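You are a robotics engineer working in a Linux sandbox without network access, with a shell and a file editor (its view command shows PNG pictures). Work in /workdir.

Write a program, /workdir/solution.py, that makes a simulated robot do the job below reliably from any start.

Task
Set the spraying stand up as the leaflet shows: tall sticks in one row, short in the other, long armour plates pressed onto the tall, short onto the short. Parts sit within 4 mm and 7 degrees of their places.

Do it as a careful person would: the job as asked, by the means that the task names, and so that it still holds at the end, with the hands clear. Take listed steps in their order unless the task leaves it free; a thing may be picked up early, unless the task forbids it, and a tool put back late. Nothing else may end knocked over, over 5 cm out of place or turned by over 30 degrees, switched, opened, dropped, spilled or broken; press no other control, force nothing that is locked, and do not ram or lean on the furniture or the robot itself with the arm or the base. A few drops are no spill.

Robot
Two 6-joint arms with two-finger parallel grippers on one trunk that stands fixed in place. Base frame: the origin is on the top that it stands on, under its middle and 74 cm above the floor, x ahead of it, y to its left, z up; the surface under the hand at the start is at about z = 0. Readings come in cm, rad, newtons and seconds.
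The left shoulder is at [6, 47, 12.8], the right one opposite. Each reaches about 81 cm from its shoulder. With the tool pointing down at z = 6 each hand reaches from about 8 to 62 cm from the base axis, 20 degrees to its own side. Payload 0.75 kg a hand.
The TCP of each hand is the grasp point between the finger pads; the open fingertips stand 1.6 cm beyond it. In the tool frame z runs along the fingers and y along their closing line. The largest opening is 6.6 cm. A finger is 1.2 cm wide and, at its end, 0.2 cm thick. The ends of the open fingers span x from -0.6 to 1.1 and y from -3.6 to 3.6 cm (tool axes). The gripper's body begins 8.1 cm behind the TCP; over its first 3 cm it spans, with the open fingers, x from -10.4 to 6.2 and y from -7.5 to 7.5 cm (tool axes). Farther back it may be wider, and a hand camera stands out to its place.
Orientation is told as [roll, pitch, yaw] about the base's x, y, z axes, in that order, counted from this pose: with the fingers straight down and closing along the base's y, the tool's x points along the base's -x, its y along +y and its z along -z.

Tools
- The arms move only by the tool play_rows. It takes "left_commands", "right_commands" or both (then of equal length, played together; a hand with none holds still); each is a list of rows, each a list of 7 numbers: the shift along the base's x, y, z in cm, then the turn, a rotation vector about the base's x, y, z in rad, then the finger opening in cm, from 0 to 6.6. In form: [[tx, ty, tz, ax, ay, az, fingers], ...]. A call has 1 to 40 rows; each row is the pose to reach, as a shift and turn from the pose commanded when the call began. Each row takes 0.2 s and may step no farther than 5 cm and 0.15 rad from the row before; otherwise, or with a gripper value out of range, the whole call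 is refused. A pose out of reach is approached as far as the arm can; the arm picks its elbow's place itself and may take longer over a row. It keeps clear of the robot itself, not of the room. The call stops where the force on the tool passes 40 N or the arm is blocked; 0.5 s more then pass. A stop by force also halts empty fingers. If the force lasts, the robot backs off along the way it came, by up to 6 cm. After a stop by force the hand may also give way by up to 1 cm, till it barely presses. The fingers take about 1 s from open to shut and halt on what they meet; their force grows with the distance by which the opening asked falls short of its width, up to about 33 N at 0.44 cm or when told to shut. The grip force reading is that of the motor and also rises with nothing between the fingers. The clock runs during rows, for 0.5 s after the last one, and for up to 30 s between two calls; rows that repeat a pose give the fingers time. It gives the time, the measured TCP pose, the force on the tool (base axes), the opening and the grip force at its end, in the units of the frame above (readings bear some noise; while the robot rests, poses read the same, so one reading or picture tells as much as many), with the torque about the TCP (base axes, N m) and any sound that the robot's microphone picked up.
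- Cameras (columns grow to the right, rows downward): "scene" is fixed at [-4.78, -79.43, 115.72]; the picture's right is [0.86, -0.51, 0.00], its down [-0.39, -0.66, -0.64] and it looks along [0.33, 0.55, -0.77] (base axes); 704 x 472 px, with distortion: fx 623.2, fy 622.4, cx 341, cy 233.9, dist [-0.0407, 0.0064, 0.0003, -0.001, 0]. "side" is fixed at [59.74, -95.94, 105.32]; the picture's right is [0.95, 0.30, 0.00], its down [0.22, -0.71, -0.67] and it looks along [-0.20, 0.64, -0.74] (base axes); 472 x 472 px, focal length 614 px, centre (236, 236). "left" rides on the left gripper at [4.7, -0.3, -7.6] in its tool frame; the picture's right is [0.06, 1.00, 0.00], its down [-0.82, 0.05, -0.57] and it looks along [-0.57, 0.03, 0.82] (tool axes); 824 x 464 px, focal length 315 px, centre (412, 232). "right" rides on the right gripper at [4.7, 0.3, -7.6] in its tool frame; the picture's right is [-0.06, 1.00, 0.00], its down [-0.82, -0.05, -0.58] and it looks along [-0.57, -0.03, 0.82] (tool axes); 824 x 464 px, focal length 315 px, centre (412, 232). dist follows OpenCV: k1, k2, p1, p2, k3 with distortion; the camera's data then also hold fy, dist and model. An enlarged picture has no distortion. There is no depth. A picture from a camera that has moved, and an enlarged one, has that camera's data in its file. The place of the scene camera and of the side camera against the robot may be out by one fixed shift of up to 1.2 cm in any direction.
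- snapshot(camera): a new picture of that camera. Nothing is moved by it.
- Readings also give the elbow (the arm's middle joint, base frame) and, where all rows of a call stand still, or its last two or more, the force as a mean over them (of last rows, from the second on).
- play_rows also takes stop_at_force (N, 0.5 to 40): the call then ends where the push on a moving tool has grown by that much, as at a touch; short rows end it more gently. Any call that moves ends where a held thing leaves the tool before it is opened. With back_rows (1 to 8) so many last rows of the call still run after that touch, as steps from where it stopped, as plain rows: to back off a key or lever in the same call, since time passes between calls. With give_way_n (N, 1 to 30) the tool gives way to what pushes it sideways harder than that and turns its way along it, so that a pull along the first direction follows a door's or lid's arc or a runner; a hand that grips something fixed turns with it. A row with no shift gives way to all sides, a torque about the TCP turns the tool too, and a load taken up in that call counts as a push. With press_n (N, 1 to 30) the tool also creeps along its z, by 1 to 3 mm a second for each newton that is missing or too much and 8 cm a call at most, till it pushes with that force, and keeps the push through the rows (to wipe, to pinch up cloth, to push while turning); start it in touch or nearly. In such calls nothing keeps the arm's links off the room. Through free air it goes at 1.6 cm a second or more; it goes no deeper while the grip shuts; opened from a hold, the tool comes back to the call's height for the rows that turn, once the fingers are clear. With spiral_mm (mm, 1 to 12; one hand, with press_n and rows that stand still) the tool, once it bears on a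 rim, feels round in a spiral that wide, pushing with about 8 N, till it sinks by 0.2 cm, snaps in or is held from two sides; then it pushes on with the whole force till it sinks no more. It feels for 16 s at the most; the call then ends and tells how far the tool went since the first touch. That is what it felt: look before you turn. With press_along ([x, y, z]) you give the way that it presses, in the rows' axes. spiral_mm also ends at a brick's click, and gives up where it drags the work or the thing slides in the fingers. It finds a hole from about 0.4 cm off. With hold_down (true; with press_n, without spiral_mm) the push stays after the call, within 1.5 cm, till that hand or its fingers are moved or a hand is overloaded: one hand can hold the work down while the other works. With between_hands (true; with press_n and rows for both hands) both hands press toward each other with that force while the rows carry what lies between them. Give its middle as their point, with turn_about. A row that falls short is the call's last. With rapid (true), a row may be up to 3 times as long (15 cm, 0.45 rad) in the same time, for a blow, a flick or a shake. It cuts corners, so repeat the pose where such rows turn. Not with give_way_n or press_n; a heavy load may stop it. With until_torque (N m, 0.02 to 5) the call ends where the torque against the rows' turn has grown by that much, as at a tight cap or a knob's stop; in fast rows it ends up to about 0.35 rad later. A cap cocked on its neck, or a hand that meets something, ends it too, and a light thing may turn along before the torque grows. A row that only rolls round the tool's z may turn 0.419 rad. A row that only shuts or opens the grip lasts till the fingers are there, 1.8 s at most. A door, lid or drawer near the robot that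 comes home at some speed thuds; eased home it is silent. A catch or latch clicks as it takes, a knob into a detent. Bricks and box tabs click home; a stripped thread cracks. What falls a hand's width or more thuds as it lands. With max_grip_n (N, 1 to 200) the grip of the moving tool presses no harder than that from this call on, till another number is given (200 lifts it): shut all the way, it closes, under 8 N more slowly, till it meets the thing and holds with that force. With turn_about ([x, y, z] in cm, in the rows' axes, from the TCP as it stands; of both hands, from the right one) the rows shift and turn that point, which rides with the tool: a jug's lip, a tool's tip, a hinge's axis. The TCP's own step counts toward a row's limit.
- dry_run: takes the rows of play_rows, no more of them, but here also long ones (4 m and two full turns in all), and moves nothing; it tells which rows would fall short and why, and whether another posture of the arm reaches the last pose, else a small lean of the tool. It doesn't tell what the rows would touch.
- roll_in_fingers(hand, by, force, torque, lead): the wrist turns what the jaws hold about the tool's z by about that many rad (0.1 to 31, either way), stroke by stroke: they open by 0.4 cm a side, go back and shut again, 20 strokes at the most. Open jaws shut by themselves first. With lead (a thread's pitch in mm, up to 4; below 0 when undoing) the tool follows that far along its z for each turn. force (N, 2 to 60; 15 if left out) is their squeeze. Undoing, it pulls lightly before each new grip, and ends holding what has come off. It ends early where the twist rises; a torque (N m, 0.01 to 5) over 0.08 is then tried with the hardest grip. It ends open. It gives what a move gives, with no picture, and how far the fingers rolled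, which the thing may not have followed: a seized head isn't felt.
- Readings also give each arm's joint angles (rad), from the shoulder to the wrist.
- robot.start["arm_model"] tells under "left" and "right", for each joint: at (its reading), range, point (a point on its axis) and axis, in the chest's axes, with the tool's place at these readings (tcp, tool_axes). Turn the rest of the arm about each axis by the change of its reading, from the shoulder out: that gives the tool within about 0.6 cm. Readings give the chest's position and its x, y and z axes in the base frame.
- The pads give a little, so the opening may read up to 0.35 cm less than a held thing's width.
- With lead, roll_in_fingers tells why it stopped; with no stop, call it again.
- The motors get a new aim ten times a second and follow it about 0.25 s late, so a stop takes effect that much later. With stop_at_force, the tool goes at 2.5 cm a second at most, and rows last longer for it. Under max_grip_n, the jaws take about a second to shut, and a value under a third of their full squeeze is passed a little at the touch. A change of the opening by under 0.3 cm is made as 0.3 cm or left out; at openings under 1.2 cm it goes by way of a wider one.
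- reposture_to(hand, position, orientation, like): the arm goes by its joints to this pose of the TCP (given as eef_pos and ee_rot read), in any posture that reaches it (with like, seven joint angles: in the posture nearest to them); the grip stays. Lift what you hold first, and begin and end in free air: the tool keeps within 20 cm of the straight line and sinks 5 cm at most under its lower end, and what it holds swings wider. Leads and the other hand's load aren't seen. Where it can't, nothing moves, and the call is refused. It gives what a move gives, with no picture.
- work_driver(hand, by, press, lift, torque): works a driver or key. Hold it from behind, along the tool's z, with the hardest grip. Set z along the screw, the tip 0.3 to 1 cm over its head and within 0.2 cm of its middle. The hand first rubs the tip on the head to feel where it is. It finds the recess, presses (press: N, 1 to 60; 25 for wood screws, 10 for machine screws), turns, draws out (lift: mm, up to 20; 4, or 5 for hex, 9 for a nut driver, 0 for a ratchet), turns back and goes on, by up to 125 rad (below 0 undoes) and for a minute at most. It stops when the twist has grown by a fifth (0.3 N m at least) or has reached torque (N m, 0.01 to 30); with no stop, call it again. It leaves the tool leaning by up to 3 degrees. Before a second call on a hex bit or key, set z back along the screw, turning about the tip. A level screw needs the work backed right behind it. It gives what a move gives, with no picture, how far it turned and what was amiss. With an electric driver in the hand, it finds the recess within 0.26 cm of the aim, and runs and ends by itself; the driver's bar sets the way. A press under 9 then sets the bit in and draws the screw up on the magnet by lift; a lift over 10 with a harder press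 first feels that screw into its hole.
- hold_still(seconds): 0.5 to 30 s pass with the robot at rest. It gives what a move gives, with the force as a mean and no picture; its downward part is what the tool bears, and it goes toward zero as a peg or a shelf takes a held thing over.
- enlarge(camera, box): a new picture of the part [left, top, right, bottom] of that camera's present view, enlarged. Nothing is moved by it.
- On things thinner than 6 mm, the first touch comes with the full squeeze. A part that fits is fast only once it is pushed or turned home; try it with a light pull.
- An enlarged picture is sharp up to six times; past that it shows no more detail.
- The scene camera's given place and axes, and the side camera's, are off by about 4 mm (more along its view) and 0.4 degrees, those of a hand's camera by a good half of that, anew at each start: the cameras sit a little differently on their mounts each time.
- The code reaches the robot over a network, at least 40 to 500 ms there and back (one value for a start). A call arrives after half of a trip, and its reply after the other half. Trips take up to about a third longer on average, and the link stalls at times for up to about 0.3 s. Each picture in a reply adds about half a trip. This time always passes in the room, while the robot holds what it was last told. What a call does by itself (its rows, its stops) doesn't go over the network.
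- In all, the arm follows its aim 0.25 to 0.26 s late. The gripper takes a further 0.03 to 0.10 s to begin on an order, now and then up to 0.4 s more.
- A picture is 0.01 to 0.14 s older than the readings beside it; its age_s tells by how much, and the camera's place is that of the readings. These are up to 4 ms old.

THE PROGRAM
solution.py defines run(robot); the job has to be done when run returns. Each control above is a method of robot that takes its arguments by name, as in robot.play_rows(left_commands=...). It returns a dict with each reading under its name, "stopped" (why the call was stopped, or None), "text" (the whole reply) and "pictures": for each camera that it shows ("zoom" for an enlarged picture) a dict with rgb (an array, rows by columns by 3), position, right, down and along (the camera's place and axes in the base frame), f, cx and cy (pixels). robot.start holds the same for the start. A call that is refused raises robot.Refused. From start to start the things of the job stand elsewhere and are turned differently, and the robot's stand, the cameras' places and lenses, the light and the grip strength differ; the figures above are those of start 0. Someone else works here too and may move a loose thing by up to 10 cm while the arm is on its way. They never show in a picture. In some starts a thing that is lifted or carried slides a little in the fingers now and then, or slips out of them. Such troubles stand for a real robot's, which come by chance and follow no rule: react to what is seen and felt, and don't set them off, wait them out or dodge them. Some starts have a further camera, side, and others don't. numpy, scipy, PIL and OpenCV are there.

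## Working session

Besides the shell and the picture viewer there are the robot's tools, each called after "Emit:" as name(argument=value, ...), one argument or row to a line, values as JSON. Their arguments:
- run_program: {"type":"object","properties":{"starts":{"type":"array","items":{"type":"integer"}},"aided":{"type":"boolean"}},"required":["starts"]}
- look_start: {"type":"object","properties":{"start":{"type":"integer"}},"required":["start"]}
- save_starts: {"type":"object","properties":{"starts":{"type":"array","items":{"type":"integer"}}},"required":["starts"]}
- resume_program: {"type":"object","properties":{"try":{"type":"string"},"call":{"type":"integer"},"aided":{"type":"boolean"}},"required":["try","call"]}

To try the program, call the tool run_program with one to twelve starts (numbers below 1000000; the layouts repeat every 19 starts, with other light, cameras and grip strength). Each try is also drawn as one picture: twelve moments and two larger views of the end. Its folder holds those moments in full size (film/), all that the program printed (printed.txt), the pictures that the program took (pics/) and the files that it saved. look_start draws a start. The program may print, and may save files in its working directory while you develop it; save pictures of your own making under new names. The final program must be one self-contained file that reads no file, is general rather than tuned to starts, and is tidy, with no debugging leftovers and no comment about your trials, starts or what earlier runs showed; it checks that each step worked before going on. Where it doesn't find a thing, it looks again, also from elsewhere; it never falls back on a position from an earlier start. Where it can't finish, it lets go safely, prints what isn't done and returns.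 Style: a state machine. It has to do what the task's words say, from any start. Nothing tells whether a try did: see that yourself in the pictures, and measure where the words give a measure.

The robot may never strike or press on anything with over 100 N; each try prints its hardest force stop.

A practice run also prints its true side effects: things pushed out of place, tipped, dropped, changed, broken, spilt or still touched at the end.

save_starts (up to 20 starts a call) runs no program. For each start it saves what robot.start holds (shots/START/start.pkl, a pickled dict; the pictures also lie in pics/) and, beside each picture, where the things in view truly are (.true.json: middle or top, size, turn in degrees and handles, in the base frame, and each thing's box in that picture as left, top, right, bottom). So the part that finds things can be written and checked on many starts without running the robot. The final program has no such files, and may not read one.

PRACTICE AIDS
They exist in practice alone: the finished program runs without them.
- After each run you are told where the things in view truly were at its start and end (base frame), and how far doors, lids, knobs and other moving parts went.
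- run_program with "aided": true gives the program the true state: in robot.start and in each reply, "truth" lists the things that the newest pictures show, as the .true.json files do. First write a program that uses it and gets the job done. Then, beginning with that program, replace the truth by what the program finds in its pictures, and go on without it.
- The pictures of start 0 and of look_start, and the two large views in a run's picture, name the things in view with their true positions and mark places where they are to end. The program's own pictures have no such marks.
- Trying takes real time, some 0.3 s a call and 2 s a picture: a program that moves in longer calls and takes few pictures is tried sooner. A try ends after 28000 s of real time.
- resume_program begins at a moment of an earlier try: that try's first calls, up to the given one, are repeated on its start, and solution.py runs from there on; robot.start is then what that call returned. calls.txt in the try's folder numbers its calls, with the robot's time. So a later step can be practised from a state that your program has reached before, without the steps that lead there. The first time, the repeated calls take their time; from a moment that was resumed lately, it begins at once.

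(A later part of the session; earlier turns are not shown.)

Emit:
run_program(
  starts=[136,137,138,139,140,141,142,143,144,145,146,147],
  aided=true,
)

```text
start 136: the program ran to its end; ended at 1236 s after 669 calls; force stops 0; side effects: none; picture: runs/041_start136/film.png
truly, at the start (base frame, cm): tall painting stick middle [44.0, 19.0, 6.1], turned -90.0 degrees; tall painting stick middle [44.0, 24.0, 6.1], turned -90.0 degrees; tall painting stick middle [44.0, 29.0, 6.1], turned -90.0 degrees; tall painting stick middle [44.0, 34.0, 6.1], turned -90.0 degrees; short painting stick middle [44.0, -19.0, 4.6], turned -90.0 degrees; short painting stick middle [44.0, -24.0, 4.6], turned -90.0 degrees; short painting stick middle [44.0, -29.0, 4.6], turned -90.0 degrees; short painting stick middle [44.0, -34.0, 4.6], turned -90.0 degrees; long bent armour plate middle [48.3, 16.0, 1.5], turned 71.0 degrees; long bent armour plate middle [31.6, 37.7, 1.5], turned 63.0 degrees; long bent armour plate middle [22.7, 22.3, 1.5], turned 138.0 degrees; long bent armour plate middle [27.0, 1.4, 1.5], turned 35.0 degrees; short bent armour plate middle [44.5, -14.8, 1.5], turned -143.0 degrees; short bent armour plate middle [51.5, -30.3, 1.0], turned -89.0 degrees; short bent armour plate middle [26.1, 8.8, 1.5], turned 76.0 degrees; short bent armour plate middle [24.0, -25.1, 1.5], turned -17.0 degrees
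truly, at the end (base frame, cm): tall painting stick middle [44.2, -8.0, 6.5], turned -178.0 degrees; tall painting stick middle [44.1, 8.2, 6.5], turned -106.0 degrees; tall painting stick middle [44.1, -2.6, 6.5], turned -133.0 degrees; short painting stick middle [38.8, 2.8, 5.0], turned 142.0 degrees; short painting stick middle [38.7, 8.2, 5.0], turned -50.0 degrees; short painting stick middle [38.8, -8.0, 5.0], turned -106.0 degrees; short painting stick middle [38.7, -2.7, 5.0], turned -120.0 degrees; long bent armour plate middle [44.1, 8.2, 11.2], turned 90.0 degrees; long bent armour plate middle [44.2, 2.8, 11.2], turned 91.0 degrees; long bent armour plate middle [44.2, -8.0, 11.2], turned 89.0 degrees; long bent armour plate middle [44.1, -2.6, 11.2], turned 90.0 degrees; short bent armour plate middle [38.7, -2.7, 8.2], turned -89.0 degrees; short bent armour plate middle [38.8, -8.0, 8.2], turned -91.0 degrees; short bent armour plate middle [38.8, 2.8, 8.2], turned 90.0 degrees; short bent armour plate middle [38.7, 8.2, 8.2], turned 91.0 degrees; duster middle [23.1, -66.2, 1.6], its own corners [[17.3, -72.6, 0.1], [13.3, -65.4, 0.3], [31.8, -64.3, 0.1], [29.7, -73.1, 0.1]], 27% lying open
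drop hole 6 after 0
the short stick misses its hole
the short plate does not show where it was
The stand is set up.
real 2227 cpu 204 troubles 2

start 137: the program ran to its end; ended at 1300 s after 727 calls; force stops 0; side effects: none; picture: runs/041_start137/film.png
truly, at the start (base frame, cm): tall painting stick middle [44.0, 14.0, 6.1], turned -90.0 degrees; tall painting stick middle [44.0, 19.0, 6.1], turned -90.0 degrees; tall painting stick middle [44.0, 24.0, 6.1], turned -90.0 degrees; tall painting stick middle [44.0, 29.0, 6.1], turned -90.0 degrees; short painting stick middle [44.0, -24.0, 4.6], turned -90.0 degrees; short painting stick middle [44.0, -29.0, 4.6], turned -90.0 degrees; short painting stick middle [44.0, -34.0, 4.6], turned -90.0 degrees; short painting stick middle [44.0, -39.0, 4.6], turned -90.0 degrees; long bent armour plate middle [48.8, 10.3, 1.5], turned 17.0 degrees; long bent armour plate middle [48.5, 29.0, 1.5], turned -104.0 degrees; long bent armour plate middle [23.6, 12.1, 1.5], turned -68.0 degrees; long bent armour plate middle [25.0, 31.0, 1.5], turned -83.0 degrees; short bent armour plate middle [32.4, 0.0, 1.5], turned -25.0 degrees; short bent armour plate middle [48.1, -40.4, 1.5], turned -4.0 degrees; short bent armour plate middle [21.2, -11.2, 1.5], turned 87.0 degrees; short bent armour plate middle [20.7, -29.8, 1.5], turned -22.0 degrees
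truly, at the end (base frame, cm): tall painting stick middle [44.2, -13.1, 6.5], turned 167.0 degrees; tall painting stick middle [44.2, -7.7, 6.5], turned 177.0 degrees; tall painting stick middle [44.2, 3.1, 6.5], turned -123.0 degrees; tall painting stick middle [44.2, -2.3, 6.5], turned -115.0 degrees; short painting stick middle [38.8, -2.3, 5.0], turned -115.0 degrees; short painting stick middle [38.8, 3.1, 5.0], turned -23.0 degrees; short painting stick middle [38.8, -13.1, 5.0], turned -5.0 degrees; short painting stick middle [38.8, -7.7, 5.0], turned 120.0 degrees; long bent armour plate middle [44.2, 3.1, 11.2], turned -90.0 degrees; long bent armour plate middle [44.2, -2.3, 11.2], turned -90.0 degrees; long bent armour plate middle [44.2, -13.1, 11.2], turned -90.0 degrees; long bent armour plate middle [44.2, -7.7, 11.2], turned -91.0 degrees; short bent armour plate middle [38.8, 3.1, 8.2], turned -90.0 degrees; short bent armour plate middle [38.8, -2.3, 8.2], turned 90.0 degrees; short bent armour plate middle [38.8, -7.7, 8.2], turned 90.0 degrees; short bent armour plate middle [38.8, -13.1, 8.2], turned 90.0 degrees
drop hole 4 after 1
the short plate finds no stick under it
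the short stick is not where it was
the short stick is not where it was
The stand is set up.
real 2255 cpu 275 troubles 3

start 138: the program ran to its end; ended at 1268 s after 688 calls; force stops 0; side effects: none; picture: runs/041_start138/film.png
truly, at the start (base frame, cm): tall painting stick middle [39.0, 19.0, 6.1], turned -90.0 degrees; tall painting stick middle [39.0, 24.0, 6.1], turned -90.0 degrees; tall painting stick middle [39.0, 29.0, 6.1], turned -90.0 degrees; tall painting stick middle [39.0, 34.0, 6.1], turned -90.0 degrees; short painting stick middle [39.0, -19.0, 4.6], turned -90.0 degrees; short painting stick middle [39.0, -24.0, 4.6], turned -90.0 degrees; short painting stick middle [39.0, -29.0, 4.6], turned -90.0 degrees; short painting stick middle [39.0, -34.0, 4.6], turned -90.0 degrees; long bent armour plate middle [47.0, 17.7, 0.9], turned 73.0 degrees; long bent armour plate middle [47.1, 38.2, 0.9], turned 110.0 degrees; long bent armour plate middle [21.8, 37.2, 1.5], turned 17.0 degrees; long bent armour plate middle [24.9, 0.0, 1.5], turned -59.0 degrees; short bent armour plate middle [26.9, -16.5, 1.5], turned -110.0 degrees; short bent armour plate middle [43.9, -39.0, 1.5], turned 174.0 degrees; short bent armour plate middle [18.0, 5.7, 1.5], turned -161.0 degrees; short bent armour plate middle [21.7, -29.6, 1.5], turned -146.0 degrees
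truly, at the end (base frame, cm): tall painting stick middle [39.2, -8.1, 6.5], turned -167.0 degrees; tall painting stick middle [39.2, 8.1, 6.5], turned -106.0 degrees; tall painting stick middle [39.2, -2.7, 6.5], turned -76.0 degrees; tall painting stick middle [39.2, 2.7, 6.5], turned -122.0 degrees; short painting stick middle [33.8, 8.2, 5.0], turned -149.0 degrees; short painting stick middle [33.8, 2.7, 5.0], turned -135.0 degrees; short painting stick middle [33.8, -8.1, 5.0], turned -83.0 degrees; short painting stick middle [33.8, -2.7, 5.0], turned -128.0 degrees; long bent armour plate middle [39.2, 8.1, 11.2], turned 92.0 degrees; long bent armour plate middle [39.2, 2.7, 11.2], turned 90.0 degrees; long bent armour plate middle [39.2, -8.1, 11.2], turned 89.0 degrees; long bent armour plate middle [39.2, -2.7, 11.2], turned -89.0 degrees; short bent armour plate middle [33.8, -8.1, 8.2], turned -90.0 degrees; short bent armour plate middle [33.8, 8.2, 8.2], turned -90.0 degrees; short bent armour plate middle [33.8, 2.7, 8.2], turned -90.0 degrees; short bent armour plate middle [33.8, -2.7, 8.2], turned -91.0 degrees
drop hole 5 after 1
the short stick does not show where it was
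the short stick does not show where it was
The stand is set up.
real 2178 cpu 253 troubles 2

start 139: the program ran to its end; ended at 1083 s after 631 calls; force stops 0; side effects: none; picture: runs/041_start139/film.png
truly, at the start (base frame, cm): tall painting stick middle [39.0, 19.0, 6.1], turned -90.0 degrees; tall painting stick middle [39.0, 24.0, 6.1], turned -90.0 degrees; tall painting stick middle [39.0, 29.0, 6.1], turned -90.0 degrees; tall painting stick middle [39.0, 34.0, 6.1], turned -90.0 degrees; short painting stick middle [39.0, -19.0, 4.6], turned -90.0 degrees; short painting stick middle [39.0, -24.0, 4.6], turned -90.0 degrees; short painting stick middle [39.0, -29.0, 4.6], turned -90.0 degrees; short painting stick middle [39.0, -34.0, 4.6], turned -90.0 degrees; long bent armour plate middle [26.3, -9.1, 1.5], turned 150.0 degrees; long bent armour plate middle [26.6, 39.2, 1.5], turned -12.0 degrees; long bent armour plate middle [22.6, 7.8, 1.5], turned -118.0 degrees; long bent armour plate middle [16.7, 16.4, 1.5], turned -46.0 degrees; short bent armour plate middle [26.5, -1.2, 1.5], turned 69.0 degrees; short bent armour plate middle [26.3, -34.2, 1.5], turned 84.0 degrees; short bent armour plate middle [23.0, -20.1, 1.5], turned -138.0 degrees; short bent armour plate middle [14.2, -23.9, 0.7], turned 74.0 degrees
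truly, at the end (base frame, cm): tall painting stick middle [39.2, 2.7, 6.5], turned -79.0 degrees; tall painting stick middle [39.2, -2.7, 6.5], turned -62.0 degrees; tall painting stick middle [39.2, 8.1, 6.5], turned -116.0 degrees; tall painting stick middle [39.3, -8.1, 6.5], turned -105.0 degrees; short painting stick middle [33.8, 8.1, 5.0], turned -149.0 degrees; short painting stick middle [33.9, -8.1, 5.0], turned -129.0 degrees; short painting stick middle [33.8, -2.7, 5.0], turned -41.0 degrees; short painting stick middle [33.8, 2.6, 5.0], turned -123.0 degrees; long bent armour plate middle [39.3, -8.1, 11.2], turned 91.0 degrees; long bent armour plate middle [39.2, 2.7, 11.2], turned -91.0 degrees; long bent armour plate middle [39.2, -2.7, 11.2], turned -90.0 degrees; long bent armour plate middle [39.2, 8.1, 11.2], turned -89.0 degrees; short bent armour plate middle [33.8, 8.1, 8.2], turned 90.0 degrees; short bent armour plate middle [33.9, -8.1, 8.2], turned 90.0 degrees; short bent armour plate middle [33.8, 2.6, 8.2], turned -88.0 degrees; short bent armour plate middle [33.8, -2.7, 8.2], turned 90.0 degrees
drop hole 5 after 1
the short stick does not show where it was
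The stand is set up.
real 1846 cpu 190 troubles 1

start 140: the program ran to its end; ended at 1354 s after 681 calls; force stops 0; side effects: none; picture: runs/041_start140/film.png
truly, at the start (base frame, cm): tall painting stick middle [44.0, 19.0, 6.1], turned -90.0 degrees; tall painting stick middle [44.0, 24.0, 6.1], turned -90.0 degrees; tall painting stick middle [44.0, 29.0, 6.1], turned -90.0 degrees; tall painting stick middle [44.0, 34.0, 6.1], turned -90.0 degrees; short painting stick middle [44.0, -19.0, 4.6], turned -90.0 degrees; short painting stick middle [44.0, -24.0, 4.6], turned -90.0 degrees; short painting stick middle [44.0, -29.0, 4.6], turned -90.0 degrees; short painting stick middle [44.0, -34.0, 4.6], turned -90.0 degrees; long bent armour plate middle [38.9, 16.5, 1.5], turned 111.0 degrees; long bent armour plate middle [52.7, 27.8, 0.9], turned -116.0 degrees; long bent armour plate middle [28.1, -9.2, 1.5], turned -151.0 degrees; long bent armour plate middle [21.8, 16.7, 1.5], turned 123.0 degrees; short bent armour plate middle [31.7, -0.6, 1.5], turned -16.0 degrees; short bent armour plate middle [42.8, -40.7, 1.2], turned -117.0 degrees; short bent armour plate middle [24.9, -1.0, 1.5], turned -122.0 degrees; short bent armour plate middle [30.0, -23.4, 1.5], turned -44.0 degrees
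truly, at the end (base frame, cm): tall painting stick middle [44.1, -8.0, 6.5], turned -180.0 degrees; tall painting stick middle [44.1, 8.2, 6.5], turned -106.0 degrees; tall painting stick middle [44.2, 2.7, 6.5], turned -104.0 degrees; tall painting stick middle [44.1, -2.6, 6.5], turned -152.0 degrees; short painting stick middle [38.8, 8.2, 5.0], turned -22.0 degrees; short painting stick middle [38.7, -8.0, 5.0], turned -107.0 degrees; short painting stick middle [38.7, -2.6, 5.0], turned 62.0 degrees; short painting stick middle [38.8, 2.8, 5.0], turned -109.0 degrees; long bent armour plate middle [44.2, 2.7, 11.2], turned 90.0 degrees; long bent armour plate middle [44.1, -2.6, 11.2], turned 90.0 degrees; long bent armour plate middle [44.1, 8.2, 11.2], turned -90.0 degrees; long bent armour plate middle [44.1, -8.0, 11.2], turned 90.0 degrees; short bent armour plate middle [38.7, -2.6, 8.2], turned 90.0 degrees; short bent armour plate middle [38.8, 8.2, 8.2], turned -89.0 degrees; short bent armour plate middle [38.8, 2.8, 8.2], turned -90.0 degrees; short bent armour plate middle [38.7, -8.0, 8.2], turned 90.0 degrees
no long plate is in sight and in reach
drop hole 5 after 0
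the short plate does not show where it was
The stand is set up.
real 2287 cpu 236 troubles 7

start 141: the program ran to its end; ended at 1325 s after 668 calls; force stops 1, the hardest at 40 N; side effects: none; picture: runs/041_start141/film.png
truly, at the start (base frame, cm): tall painting stick middle [44.0, 14.0, 6.1], turned -90.0 degrees; tall painting stick middle [44.0, 19.0, 6.1], turned -90.0 degrees; tall painting stick middle [44.0, 24.0, 6.1], turned -90.0 degrees; tall painting stick middle [44.0, 29.0, 6.1], turned -90.0 degrees; short painting stick middle [44.0, -24.0, 4.6], turned -90.0 degrees; short painting stick middle [44.0, -29.0, 4.6], turned -90.0 degrees; short painting stick middle [44.0, -34.0, 4.6], turned -90.0 degrees; short painting stick middle [44.0, -39.0, 4.6], turned -90.0 degrees; long bent armour plate middle [48.5, 16.5, 1.5], turned -170.0 degrees; long bent armour plate middle [40.4, 34.9, 1.5], turned -123.0 degrees; long bent armour plate middle [24.4, -2.3, 1.5], turned -36.0 degrees; long bent armour plate middle [26.7, 8.0, 1.5], turned 126.0 degrees; short bent armour plate middle [31.3, 1.0, 1.5], turned -11.0 degrees; short bent armour plate middle [37.1, -31.7, 1.5], turned -120.0 degrees; short bent armour plate middle [25.4, -12.4, 1.5], turned -105.0 degrees; short bent armour plate middle [29.3, -36.2, 1.5], turned -48.0 degrees
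truly, at the end (base frame, cm): tall painting stick middle [44.1, -13.1, 6.5], turned 136.0 degrees; tall painting stick middle [44.1, -7.6, 6.5], turned -142.0 degrees; tall painting stick middle [44.2, 3.1, 6.5], turned -104.0 degrees; tall painting stick middle [44.2, -2.2, 6.5], turned -119.0 degrees; short painting stick middle [38.8, 3.2, 5.0], turned -61.0 degrees; short painting stick middle [38.7, -13.0, 5.0], turned 119.0 degrees; short painting stick middle [38.8, -7.6, 5.0], turned 17.0 degrees; short painting stick middle [38.7, -2.3, 5.0], turned -122.0 degrees; long bent armour plate middle [44.1, -7.6, 11.2], turned 93.0 degrees; long bent armour plate middle [44.1, -13.1, 11.2], turned 90.0 degrees; long bent armour plate middle [44.2, 3.1, 11.2], turned -89.0 degrees; long bent armour plate middle [44.2, -2.2, 11.2], turned 89.0 degrees; short bent armour plate middle [38.8, 3.2, 8.2], turned -90.0 degrees; short bent armour plate middle [38.8, -7.6, 8.2], turned -90.0 degrees; short bent armour plate middle [38.7, -2.3, 8.2], turned -91.0 degrees; short bent armour plate middle [38.7, -13.0, 8.2], turned 90.0 degrees
drop hole 4 after 2
the short plate does not go onto its pin
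the right arm was stopped: stopped in row 4 (right hand): the force on
the short plate finds no stick under it
The stand is set up.
real 2269 cpu 186 troubles 3

start 142: the program ran to its end; ended at 1483 s after 704 calls; force stops 0; side effects: none; picture: runs/041_start142/film.png
truly, at the start (base frame, cm): tall painting stick middle [39.0, 19.0, 6.1], turned -90.0 degrees; tall painting stick middle [39.0, 24.0, 6.1], turned -90.0 degrees; tall painting stick middle [39.0, 29.0, 6.1], turned -90.0 degrees; tall painting stick middle [39.0, 34.0, 6.1], turned -90.0 degrees; short painting stick middle [39.0, -19.0, 4.6], turned -90.0 degrees; short painting stick middle [39.0, -24.0, 4.6], turned -90.0 degrees; short painting stick middle [39.0, -29.0, 4.6], turned -90.0 degrees; short painting stick middle [39.0, -34.0, 4.6], turned -90.0 degrees; long bent armour plate middle [35.1, 18.8, 1.5], turned -111.0 degrees; long bent armour plate middle [30.2, 31.9, 1.5], turned 99.0 degrees; long bent armour plate middle [23.8, -8.5, 1.5], turned -18.0 degrees; long bent armour plate middle [23.3, 4.7, 1.5], turned 25.0 degrees; short bent armour plate middle [47.0, -1.7, 0.9], turned -51.0 degrees; short bent armour plate middle [44.2, -41.5, 0.7], turned 7.0 degrees; short bent armour plate middle [21.5, -21.3, 1.5], turned -46.0 degrees; short bent armour plate middle [13.7, -30.7, 0.9], turned 88.0 degrees
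truly, at the end (base frame, cm): tall painting stick middle [39.3, -8.0, 6.5], turned -166.0 degrees; tall painting stick middle [39.2, -2.6, 6.5], turned -62.0 degrees; tall painting stick middle [39.2, 2.8, 6.5], turned -62.0 degrees; tall painting stick middle [39.1, 8.1, 6.5], turned -105.0 degrees; short painting stick middle [33.8, 8.1, 5.0], turned -144.0 degrees; short painting stick middle [33.8, 2.7, 5.0], turned -133.0 degrees; short painting stick middle [33.9, -8.1, 5.0], turned -117.0 degrees; short painting stick middle [33.8, -2.7, 5.0], turned -119.0 degrees; long bent armour plate middle [39.1, 8.1, 11.2], turned 91.0 degrees; long bent armour plate middle [39.3, -8.0, 11.2], turned -89.0 degrees; long bent armour plate middle [39.2, 2.8, 11.2], turned -90.0 degrees; long bent armour plate middle [39.2, -2.6, 11.2], turned 90.0 degrees; short bent armour plate middle [33.9, -8.1, 8.2], turned -90.0 degrees; short bent armour plate middle [33.8, -2.7, 8.2], turned -89.0 degrees; short bent armour plate middle [33.8, 8.1, 8.2], turned 91.0 degrees; short bent armour plate middle [33.8, 2.7, 8.2], turned -89.0 degrees
drop hole 4 after 1
the short plate finds no stick under it
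The stand is set up.
real 2412 cpu 229 troubles 1

start 143: the program ran to its end; ended at 1248 s after 628 calls; force stops 2, the hardest at 116 N; side effects: prep stand on the floor; prep stick on the floor; prep stick on the floor; prep plate on the floor; prep stick on the floor; prep plate on the floor; picture: runs/041_start143/film.png
truly, at the start (base frame, cm): tall painting stick middle [44.0, 19.0, 6.1], turned -90.0 degrees; tall painting stick middle [44.0, 24.0, 6.1], turned -90.0 degrees; tall painting stick middle [44.0, 29.0, 6.1], turned -90.0 degrees; tall painting stick middle [44.0, 34.0, 6.1], turned -90.0 degrees; short painting stick middle [44.0, -19.0, 4.6], turned -90.0 degrees; short painting stick middle [44.0, -24.0, 4.6], turned -90.0 degrees; short painting stick middle [44.0, -29.0, 4.6], turned -90.0 degrees; short painting stick middle [44.0, -34.0, 4.6], turned -90.0 degrees; long bent armour plate middle [38.9, 18.4, 1.5], turned 8.0 degrees; long bent armour plate middle [52.1, 38.3, 1.0], turned 119.0 degrees; long bent armour plate middle [23.5, 34.3, 1.5], turned 123.0 degrees; long bent armour plate middle [26.0, -2.2, 1.5], turned 62.0 degrees; short bent armour plate middle [35.6, -20.1, 1.5], turned 171.0 degrees; short bent armour plate middle [33.7, -34.8, 1.5], turned -155.0 degrees; short bent armour plate middle [24.1, -20.1, 1.5], turned 17.0 degrees; short bent armour plate middle [27.5, -34.1, 1.5], turned 45.0 degrees
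truly, at the end (base frame, cm): tall painting stick middle [-59.3, -36.2, -73.4], turned 170.0 degrees; tall painting stick middle [22.9, -245.6, -73.3], turned 17.0 degrees; tall painting stick middle [65.0, 32.6, 0.7], turned -175.0 degrees; tall painting stick middle [32.6, -33.2, 1.5], turned 166.0 degrees; short painting stick middle [10.7, -158.8, -73.3], turned 48.0 degrees; short painting stick middle [45.4, 4.9, 1.5], turned 160.0 degrees; short painting stick middle [2.5, -15.4, 0.6], turned -180.0 degrees; short painting stick middle [68.9, -239.9, -73.3], turned 11.0 degrees; long bent armour plate middle [20.0, -30.6, 1.6], turned -131.0 degrees; long bent armour plate middle [64.6, 37.2, 0.9], turned -175.0 degrees; long bent armour plate middle [31.6, -37.7, 1.7], turned -13.0 degrees; short bent armour plate middle [8.6, -156.4, -73.1], turned 41.0 degrees; short bent armour plate middle [46.4, 7.9, 1.7], turned 161.0 degrees; short bent armour plate middle [27.6, -34.2, 1.5], turned 45.0 degrees; duster middle [23.1, -66.2, 1.6], its own corners [[17.3, -72.6, 0.1], [13.3, -65.4, 0.3], [31.7, -64.4, 0.1], [29.7, -73.1, 0.1]], 27% lying open
the long plate does not show where it was
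drop hole 5 after 2
the short stick does not show where it was
the short stick does not show where it was
short stick 2, short plate 2
real 2148 cpu 275 troubles 22

start 144: the program ran to its end; ended at 1306 s after 568 calls; force stops 0; side effects: none; picture: runs/041_start144/film.png
truly, at the start (base frame, cm): tall painting stick middle [44.0, 19.0, 6.1], turned -90.0 degrees; tall painting stick middle [44.0, 24.0, 6.1], turned -90.0 degrees; tall painting stick middle [44.0, 29.0, 6.1], turned -90.0 degrees; tall painting stick middle [44.0, 34.0, 6.1], turned -90.0 degrees; short painting stick middle [44.0, -19.0, 4.6], turned -90.0 degrees; short painting stick middle [44.0, -24.0, 4.6], turned -90.0 degrees; short painting stick middle [44.0, -29.0, 4.6], turned -90.0 degrees; short painting stick middle [44.0, -34.0, 4.6], turned -90.0 degrees; long bent armour plate middle [38.9, 16.7, 1.5], turned 84.0 degrees; long bent armour plate middle [51.8, 37.8, 1.2], turned 149.0 degrees; long bent armour plate middle [19.1, -1.1, 1.2], turned -6.0 degrees; long bent armour plate middle [23.1, 23.8, 1.5], turned -173.0 degrees; short bent armour plate middle [43.6, -14.0, 1.5], turned 171.0 degrees; short bent armour plate middle [43.7, -38.4, 1.5], turned -47.0 degrees; short bent armour plate middle [19.2, -7.3, 0.9], turned 74.0 degrees; short bent armour plate middle [24.3, -31.3, 1.5], turned -177.0 degrees
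truly, at the end (base frame, cm): tall painting stick middle [44.2, -8.1, 6.5], turned -138.0 degrees; tall painting stick middle [44.1, 8.1, 6.5], turned -119.0 degrees; tall painting stick middle [44.2, 2.7, 6.5], turned -84.0 degrees; tall painting stick middle [44.1, -2.6, 6.5], turned -138.0 degrees; short painting stick middle [38.7, 2.7, 5.0], turned -105.0 degrees; short painting stick middle [38.7, 8.2, 5.0], turned -50.0 degrees; short painting stick middle [40.2, -7.2, 6.7], turned -106.0 degrees; short painting stick middle [38.8, -2.6, 5.0], turned -120.0 degrees; long bent armour plate middle [44.1, 8.1, 11.2], turned -89.0 degrees; long bent armour plate middle [44.1, -2.6, 11.2], turned 90.0 degrees; long bent armour plate middle [44.2, -8.1, 11.2], turned 89.0 degrees; long bent armour plate middle [44.2, 2.7, 11.2], turned -89.0 degrees; short bent armour plate middle [43.6, -14.0, 1.5], turned 171.0 degrees; short bent armour plate middle [38.8, -2.6, 8.2], turned -90.0 degrees; short bent armour plate middle [19.2, -7.3, 0.9], turned 74.0 degrees; short bent armour plate middle [38.7, 8.2, 8.2], turned -90.0 degrees
the fingers do not get down to the long plate
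drop hole 4 after 1
no short stick is in sight and in reach
the short stick does not show where it was
short stick 1, short plate 1, short plate 3
real 2134 cpu 247 troubles 26

start 145: the program ran to its end; ended at 1186 s after 669 calls; force stops 0; side effects: none; picture: runs/041_start145/film.png
truly, at the start (base frame, cm): tall painting stick middle [39.0, 19.0, 6.1], turned -90.0 degrees; tall painting stick middle [39.0, 24.0, 6.1], turned -90.0 degrees; tall painting stick middle [39.0, 29.0, 6.1], turned -90.0 degrees; tall painting stick middle [39.0, 34.0, 6.1], turned -90.0 degrees; short painting stick middle [39.0, -19.0, 4.6], turned -90.0 degrees; short painting stick middle [39.0, -24.0, 4.6], turned -90.0 degrees; short painting stick middle [39.0, -29.0, 4.6], turned -90.0 degrees; short painting stick middle [39.0, -34.0, 4.6], turned -90.0 degrees; long bent armour plate middle [33.8, 15.4, 1.5], turned 25.0 degrees; long bent armour plate middle [46.6, 41.2, 0.7], turned -90.0 degrees; long bent armour plate middle [14.5, -3.3, 1.2], turned 44.0 degrees; long bent armour plate middle [8.5, 14.0, 0.7], turned -43.0 degrees; short bent armour plate middle [44.2, -18.7, 1.5], turned 24.0 degrees; short bent armour plate middle [35.1, -29.5, 1.5], turned -151.0 degrees; short bent armour plate middle [20.1, -9.8, 1.5], turned 131.0 degrees; short bent armour plate middle [18.8, -33.8, 1.5], turned 110.0 degrees
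truly, at the end (base frame, cm): tall painting stick middle [39.2, -8.0, 6.5], turned -166.0 degrees; tall painting stick middle [39.3, 8.2, 6.5], turned -113.0 degrees; tall painting stick middle [39.2, 2.8, 6.5], turned -90.0 degrees; tall painting stick middle [39.2, -2.6, 6.5], turned -133.0 degrees; short painting stick middle [33.9, 8.2, 5.0], turned -150.0 degrees; short painting stick middle [33.8, -8.0, 5.0], turned -99.0 degrees; short painting stick middle [33.8, -2.6, 5.0], turned -147.0 degrees; short painting stick middle [33.8, 2.8, 5.0], turned -120.0 degrees; long bent armour plate middle [39.3, 8.2, 11.2], turned 90.0 degrees; long bent armour plate middle [39.2, 2.8, 11.2], turned 90.0 degrees; long bent armour plate middle [39.2, -2.6, 11.2], turned -91.0 degrees; long bent armour plate middle [39.2, -8.0, 11.2], turned -91.0 degrees; short bent armour plate middle [33.8, -8.0, 8.2], turned 90.0 degrees; short bent armour plate middle [33.8, -2.6, 8.2], turned -91.0 degrees; short bent armour plate middle [33.8, 2.8, 8.2], turned 90.0 degrees; short bent armour plate middle [33.9, 8.2, 8.2], turned -90.0 degrees
drop hole 5 after 1
the fingers do not get down to the short stick
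the fingers do not get down to the short stick
the fingers do not get down to the short stick
The stand is set up.
real 2086 cpu 216 troubles 3

start 146: the program ran to its end; ended at 1152 s after 585 calls; force stops 0; side effects: none; picture: runs/041_start146/film.png
truly, at the start (base frame, cm): tall painting stick middle [39.0, 19.0, 6.1], turned -90.0 degrees; tall painting stick middle [39.0, 24.0, 6.1], turned -90.0 degrees; tall painting stick middle [39.0, 29.0, 6.1], turned -90.0 degrees; tall painting stick middle [39.0, 34.0, 6.1], turned -90.0 degrees; short painting stick middle [39.0, -19.0, 4.6], turned -90.0 degrees; short painting stick middle [39.0, -24.0, 4.6], turned -90.0 degrees; short painting stick middle [39.0, -29.0, 4.6], turned -90.0 degrees; short painting stick middle [39.0, -34.0, 4.6], turned -90.0 degrees; long bent armour plate middle [27.9, 10.2, 1.5], turned -90.0 degrees; long bent armour plate middle [28.8, 39.3, 1.5], turned 61.0 degrees; long bent armour plate middle [18.5, 19.4, 1.5], turned 11.0 degrees; long bent armour plate middle [19.4, 3.2, 1.5], turned 47.0 degrees; short bent armour plate middle [43.4, -14.7, 1.5], turned -16.0 degrees; short bent armour plate middle [37.0, -39.1, 1.5], turned -68.0 degrees; short bent armour plate middle [23.6, -7.4, 1.5], turned -124.0 degrees; short bent armour plate middle [15.9, -29.8, 1.5], turned 150.0 degrees
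truly, at the end (base frame, cm): tall painting stick middle [39.3, 8.1, 6.5], turned -102.0 degrees; tall painting stick middle [39.2, 2.7, 6.5], turned -99.0 degrees; tall painting stick middle [39.2, -2.7, 6.5], turned -111.0 degrees; tall painting stick middle [39.2, -8.1, 6.5], turned -105.0 degrees; short painting stick middle [33.9, 8.2, 5.0], turned 30.0 degrees; short painting stick middle [33.8, -8.0, 5.0], turned -107.0 degrees; short painting stick middle [33.8, -2.6, 5.0], turned -122.0 degrees; short painting stick middle [33.8, 2.8, 5.0], turned -121.0 degrees; long bent armour plate middle [39.3, 8.1, 11.2], turned -91.0 degrees; long bent armour plate middle [39.2, -8.1, 11.2], turned 90.0 degrees; long bent armour plate middle [39.2, -2.7, 11.2], turned 89.0 degrees; long bent armour plate middle [39.2, 2.7, 11.2], turned 90.0 degrees; short bent armour plate middle [33.8, -2.6, 8.2], turned -91.0 degrees; short bent armour plate middle [33.8, -8.0, 8.2], turned -91.0 degrees; short bent armour plate middle [33.8, 2.8, 8.2], turned -90.0 degrees; short bent armour plate middle [33.9, 8.2, 8.2], turned -91.0 degrees
drop hole 7 after 1
the short stick does not show where it was
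The stand is set up.
real 2059 cpu 232 troubles 1

start 147: the program ran to its end; ended at 1336 s after 657 calls; force stops 0; side effects: none; picture: runs/041_start147/film.png
truly, at the start (base frame, cm): tall painting stick middle [44.0, 19.0, 6.1], turned -90.0 degrees; tall painting stick middle [44.0, 24.0, 6.1], turned -90.0 degrees; tall painting stick middle [44.0, 29.0, 6.1], turned -90.0 degrees; tall painting stick middle [44.0, 34.0, 6.1], turned -90.0 degrees; short painting stick middle [44.0, -19.0, 4.6], turned -90.0 degrees; short painting stick middle [44.0, -24.0, 4.6], turned -90.0 degrees; short painting stick middle [44.0, -29.0, 4.6], turned -90.0 degrees; short painting stick middle [44.0, -34.0, 4.6], turned -90.0 degrees; long bent armour plate middle [49.6, 12.0, 1.5], turned 90.0 degrees; long bent armour plate middle [37.4, 39.1, 1.5], turned -25.0 degrees; long bent armour plate middle [23.0, -9.2, 1.5], turned 20.0 degrees; long bent armour plate middle [27.6, 30.4, 1.5], turned 125.0 degrees; short bent armour plate middle [43.5, -14.8, 1.5], turned 19.0 degrees; short bent armour plate middle [39.3, -39.3, 1.5], turned -106.0 degrees; short bent armour plate middle [21.1, -2.0, 1.5], turned 168.0 degrees; short bent armour plate middle [14.7, -22.1, 0.7], turned 167.0 degrees
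truly, at the end (base frame, cm): tall painting stick middle [44.2, -8.1, 6.5], turned 180.0 degrees; tall painting stick middle [44.1, 2.7, 6.5], turned -75.0 degrees; tall painting stick middle [44.1, 8.1, 6.5], turned -108.0 degrees; tall painting stick middle [44.2, -2.7, 6.5], turned -121.0 degrees; short painting stick middle [38.9, -8.1, 5.0], turned -97.0 degrees; short painting stick middle [38.8, 2.7, 5.0], turned -116.0 degrees; short painting stick middle [38.8, -2.7, 5.0], turned -117.0 degrees; short painting stick middle [38.7, 8.1, 5.0], turned -166.0 degrees; long bent armour plate middle [44.1, 8.1, 11.2], turned 90.0 degrees; long bent armour plate middle [44.2, -8.1, 11.2], turned -90.0 degrees; long bent armour plate middle [44.2, -2.7, 11.2], turned -90.0 degrees; long bent armour plate middle [44.1, 2.7, 11.2], turned -89.0 degrees; short bent armour plate middle [38.7, 8.1, 8.2], turned -89.0 degrees; short bent armour plate middle [38.8, -2.7, 8.2], turned -88.0 degrees; short bent armour plate middle [38.8, 2.7, 8.2], turned 90.0 degrees; short bent armour plate middle [38.9, -8.1, 8.2], turned 92.0 degrees
drop hole 7 after 1
the short plate finds no stick under it
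The stand is set up.
real 2246 cpu 249 troubles 1
```

```bash
cd /workdir/dev; awk '/## DROP/{f=1} f' ../runs/041_start143/trace.txt | cut -c1-210 | head -70
```

```text
## DROP
CHOOSE>APPROACH call 465-465 look 129 t 806.7 cpu 0.3 right short plate [ 33.4  -33.85   1.44] z[-0. -0.  1.] w1.8 -> 5 cost 3.1 z[ 0.12  0.05 -0.99]
APPROACH>GRIP call 465-467 look 130 t None cpu 1.4 
GRIP>CARRY call 467-472 look 131 t 821.6 cpu 0.7 
CARRY>ALIGN call 472-474 look 132 t 825.9 cpu 0.2 
ALIGN>CARRY call 474-475 look 133 t None cpu 1.8 
CARRY>ALIGN call 475-477 look 134 t 830.6 cpu 0.2 
ALIGN>PRESS call 477-482 look 136 t None cpu 2.0 
PRESS>RELEASE call 482-491 look 137 t 850.8 cpu 2.5 
RELEASE>CHECK call 491-493 look 137 t 854.4 cpu 0.0 
CHECK>CHOOSE call 493-494 look 138 t None cpu 2.5 [-0.04  0.04  0.06  1.31  0.74  0.51]True
CHOOSE>SEARCH call 494-494 look 138 t None cpu 0.0 
SEARCH>CHOOSE call 494-496 look 139 t None cpu 0.5 [0, -1, 1, 0]
CHOOSE>SEARCH call 496-496 look 139 t None cpu 0.0 
SEARCH>CHOOSE call 496-498 look 140 t None cpu 0.4 [0, -1, 1, 0]
CHOOSE>SEARCH call 498-498 look 140 t None cpu 0.0 
SEARCH>CHOOSE call 498-500 look 141 t None cpu 0.5 [0, 0, 0, 0]
CHOOSE>APPROACH call 500-500 look 141 t None cpu 4.1 right short stick [40.22  0.83  3.8 ] z[-0.1  1.   0. ] w1.2 -> [24.46 -3.9   1.4 ] cost 18.9 z[ 0.26  0.03 -0.97]
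## Could not hover over the part and measure it: the short stick does not show where it was
APPROACH>RECOVER call 500-502 look 142 t None cpu 0.2 
RECOVER>CHOOSE call 502-504 look 143 t None cpu 1.9 
CHOOSE>SEARCH call 504-504 look 143 t None cpu 0.0 
SEARCH>CHOOSE call 504-506 look 144 t None cpu 1.7 [0, 0, 1, 0]
CHOOSE>SEARCH call 506-506 look 144 t None cpu 0.0 
SEARCH>CHOOSE call 506-510 look 145 t None cpu 0.7 [0, 0, 0, 0]
CHOOSE>APPROACH call 510-510 look 145 t None cpu 4.2 left short stick [40.91 -5.06  3.8 ] z[ 0.12 -0.99 -0.  ] w1.2 -> [24.46 -3.9   1.4 ] cost 25.5 z[ 0.28 -0.31 -0.91]
## Could not hover over the part and measure it: the short stick does not show where it was
APPROACH>RECOVER call 510-512 look 146 t None cpu 0.1 
RECOVER>CHOOSE call 512-514 look 147 t None cpu 1.4 
CHOOSE>SEARCH call 514-514 look 147 t None cpu 0.0 
SEARCH>CHOOSE call 514-518 look 148 t None cpu 0.9 [0, 0, 1, 0]
CHOOSE>SEARCH call 518-518 look 148 t None cpu 0.0 
SEARCH>CHOOSE call 518-520 look 149 t None cpu 1.5 [0, 0, 0, 0]
CHOOSE>APPROACH call 520-520 look 149 t None cpu 4.3 left short stick [44.01 -2.9   3.8 ] z[-0.87  0.5   0.  ] w1.2 -> [27.54  6.07  1.4 ] cost 35.3 z[ 0.43 -0.25 -0.87]
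APPROACH>GRIP call 520-525 look 150 t None cpu 2.1 
## Could not close the fingers on the part: the short stick is not where it was
GRIP>RECOVER call 525-527 look 151 t None cpu 0.3 
RECOVER>CHOOSE call 527-530 look 152 t None cpu 1.8 
CHOOSE>APPROACH call 530-530 look 152 t None cpu 3.9 right short stick [44.34 -3.12  3.82] z[-0.86  0.51 -0.  ] w1.2 -> [24.46 -3.9   1.4 ] cost 36.5 z[ 0.43 -0.25 -0.87]
APPROACH>CHOOSE call 530-535 look 153 t None cpu 1.5 
CHOOSE>APPROACH call 535-535 look 153 t None cpu 4.1 left short stick [44.08 -2.96  3.81] z[ 0.86 -0.51 -0.  ] w1.2 -> [24.46 -3.9   1.4 ] cost 42.6 z[ 0.54 -0.06 -0.84]
APPROACH>CHOOSE call 535-540 look 154 t None cpu 0.9 
CHOOSE>APPROACH call 540-540 look 154 t None cpu 4.6 right short stick [44.07 -2.96  3.84] z[ 0.86 -0.5  -0.03] w1.2 -> [24.46 -3.9   1.4 ] cost 44.9 z[ 0.81 -0.1  -0.58]
APPROACH>GRIP call 540-545 look 155 t None cpu 0.4 
## Could not close the fingers on the part: the short stick is not where it was
GRIP>RECOVER call 545-547 look 156 t None cpu 0.2 
RECOVER>CHOOSE call 547-550 look 157 t None cpu 0.2 
CHOOSE>APPROACH call 550-550 look 157 t None cpu 3.9 left short stick [44.08 -2.96  3.82] z[ 0.86 -0.51 -0.01] w1.2 -> [27.54  6.07  1.4 ] cost 48.6 z[ 0.82 -0.11 -0.56]
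APPROACH>GRIP call 550-555 look 158 t None cpu 1.8 
## Could not close the fingers on the part: the fingers closed to 0.45 cm on a short stick
GRIP>RECOVER call 555-562 look 159 t 1047.2 cpu 0.2 
RECOVER>CHOOSE call 562-565 look 160 t None cpu 0.5 
CHOOSE>SHOVE call 565-565 look 160 t None cpu 15.1 
SHOVE>CHOOSE call 565-574 look 162 t None cpu 23.8 
CHOOSE>APPROACH call 574-574 look 162 t None cpu 3.4 right short stick [47.63 -3.69  3.02] z[-0.43 -0.63  0.65] w1.2 -> [27.5   1.07  1.4 ] cost 23.2 z[-0.41  0.57 -0.71]
## Could not hover over the part and measure it: the short stick does not show where it was
APPROACH>RECOVER call 574-579 look 163 t None cpu 0.2 
RECOVER>CHOOSE call 579-582 look 164 t None cpu 0.4 
CHOOSE>SEARCH call 582-582 look 164 t None cpu 0.0 
SEARCH>CHOOSE call 582-584 look 165 t None cpu 2.1 [0, 0, 1, 0]
CHOOSE>SEARCH call 584-584 look 165 t None cpu 0.0 
SEARCH>CHOOSE call 584-588 look 166 t None cpu 0.9 [0, 0, 1, 0]
CHOOSE>SEARCH call 588-588 look 166 t None cpu 0.0 
SEARCH>CHOOSE call 588-590 look 167 t None cpu 1.0 [0, 0, 1, 0]
CHOOSE>SEARCH call 590-590 look 167 t None cpu 0.0 
SEARCH>CHOOSE call 590-594 look 168 t None cpu 1.4 [0, 0, 0, 0]
CHOOSE>SHOVE call 594-594 look 168 t None cpu 9.0 
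## Could not push a lying stick to where the hand has room: the right arm was stopped: stopped in row 11 (right hand): the force on the tool passed its limit at 116 N (the readings are from after the stop); the
SHOVE>RECOVER call 594-597 look 169 t 1180.3 cpu 11.3 
RECOVER>CHOOSE call 597-599 look 170 t None cpu 1.0 
```

View /workdir/runs/041_start143/film.png

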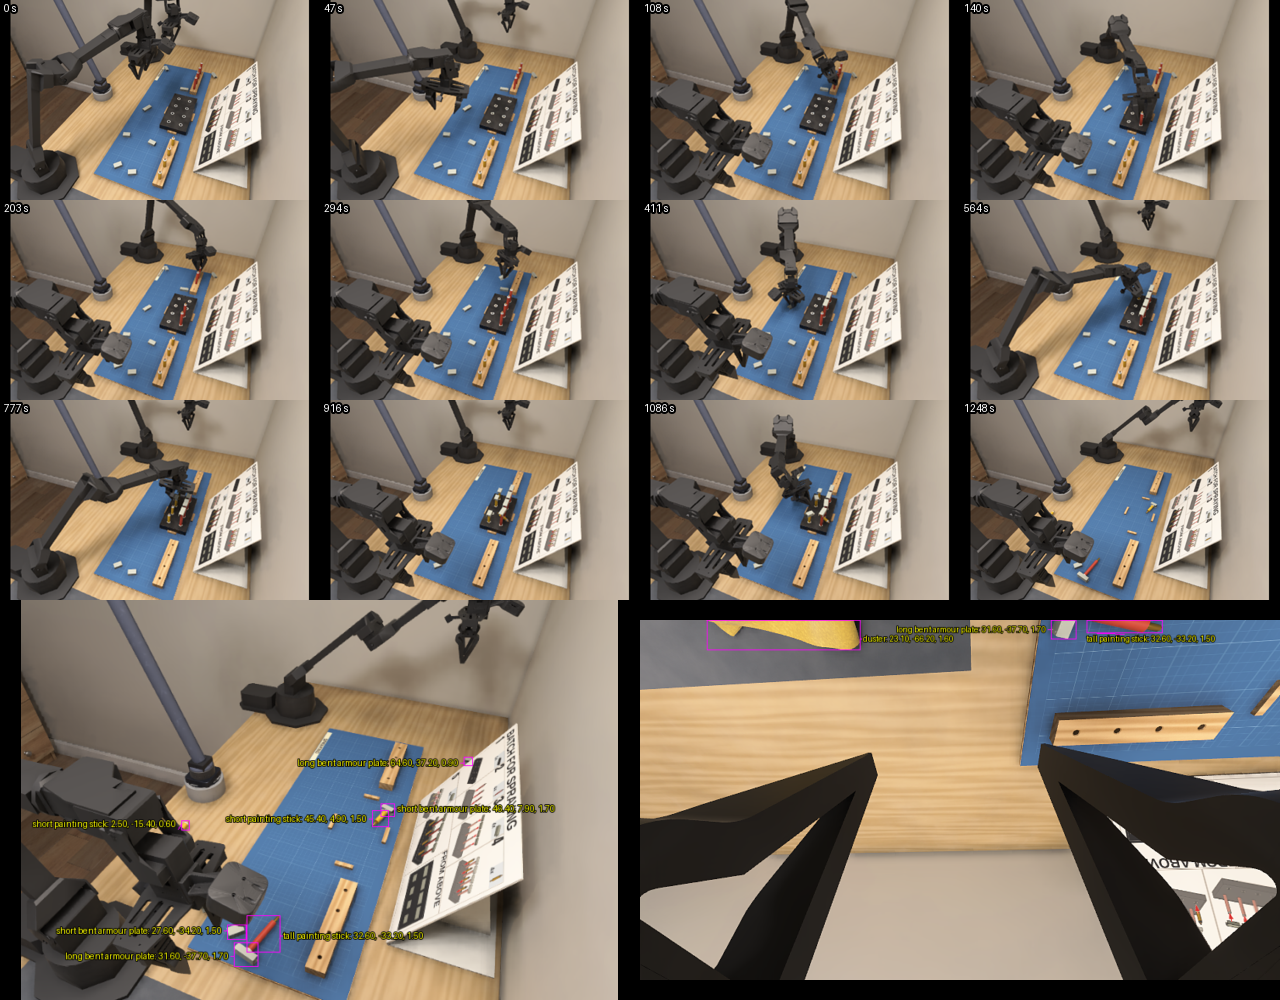

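```bash
cd /workdir; ls; wc -l src/*.py; ls runs 2>/dev/null | tail -5; ls
```

```text
__pycache__
dev
pics
runs
shots
solution.py
src
src_016
src_018
src_019
src_028
src_029
src_030
src_031
src_034
src_038
start0
v
   138 src/10_head.py
   116 src/20_kin.py
   222 src/25_arm.py
   229 src/30_view.py
   198 src/40_locate.py
   424 src/50_things.py
   352 src/60_world.py
   365 src/70_plan.py
    99 src/80_hold.py
   534 src/90_job.py
  2677 total
041_start143
041_start144
041_start145
041_start146
041_start147
__pycache__
dev
pics
runs
shots
solution.py
src
src_016
src_018
src_019
src_028
src_029
src_030
src_031
src_034
src_038
start0
v
```

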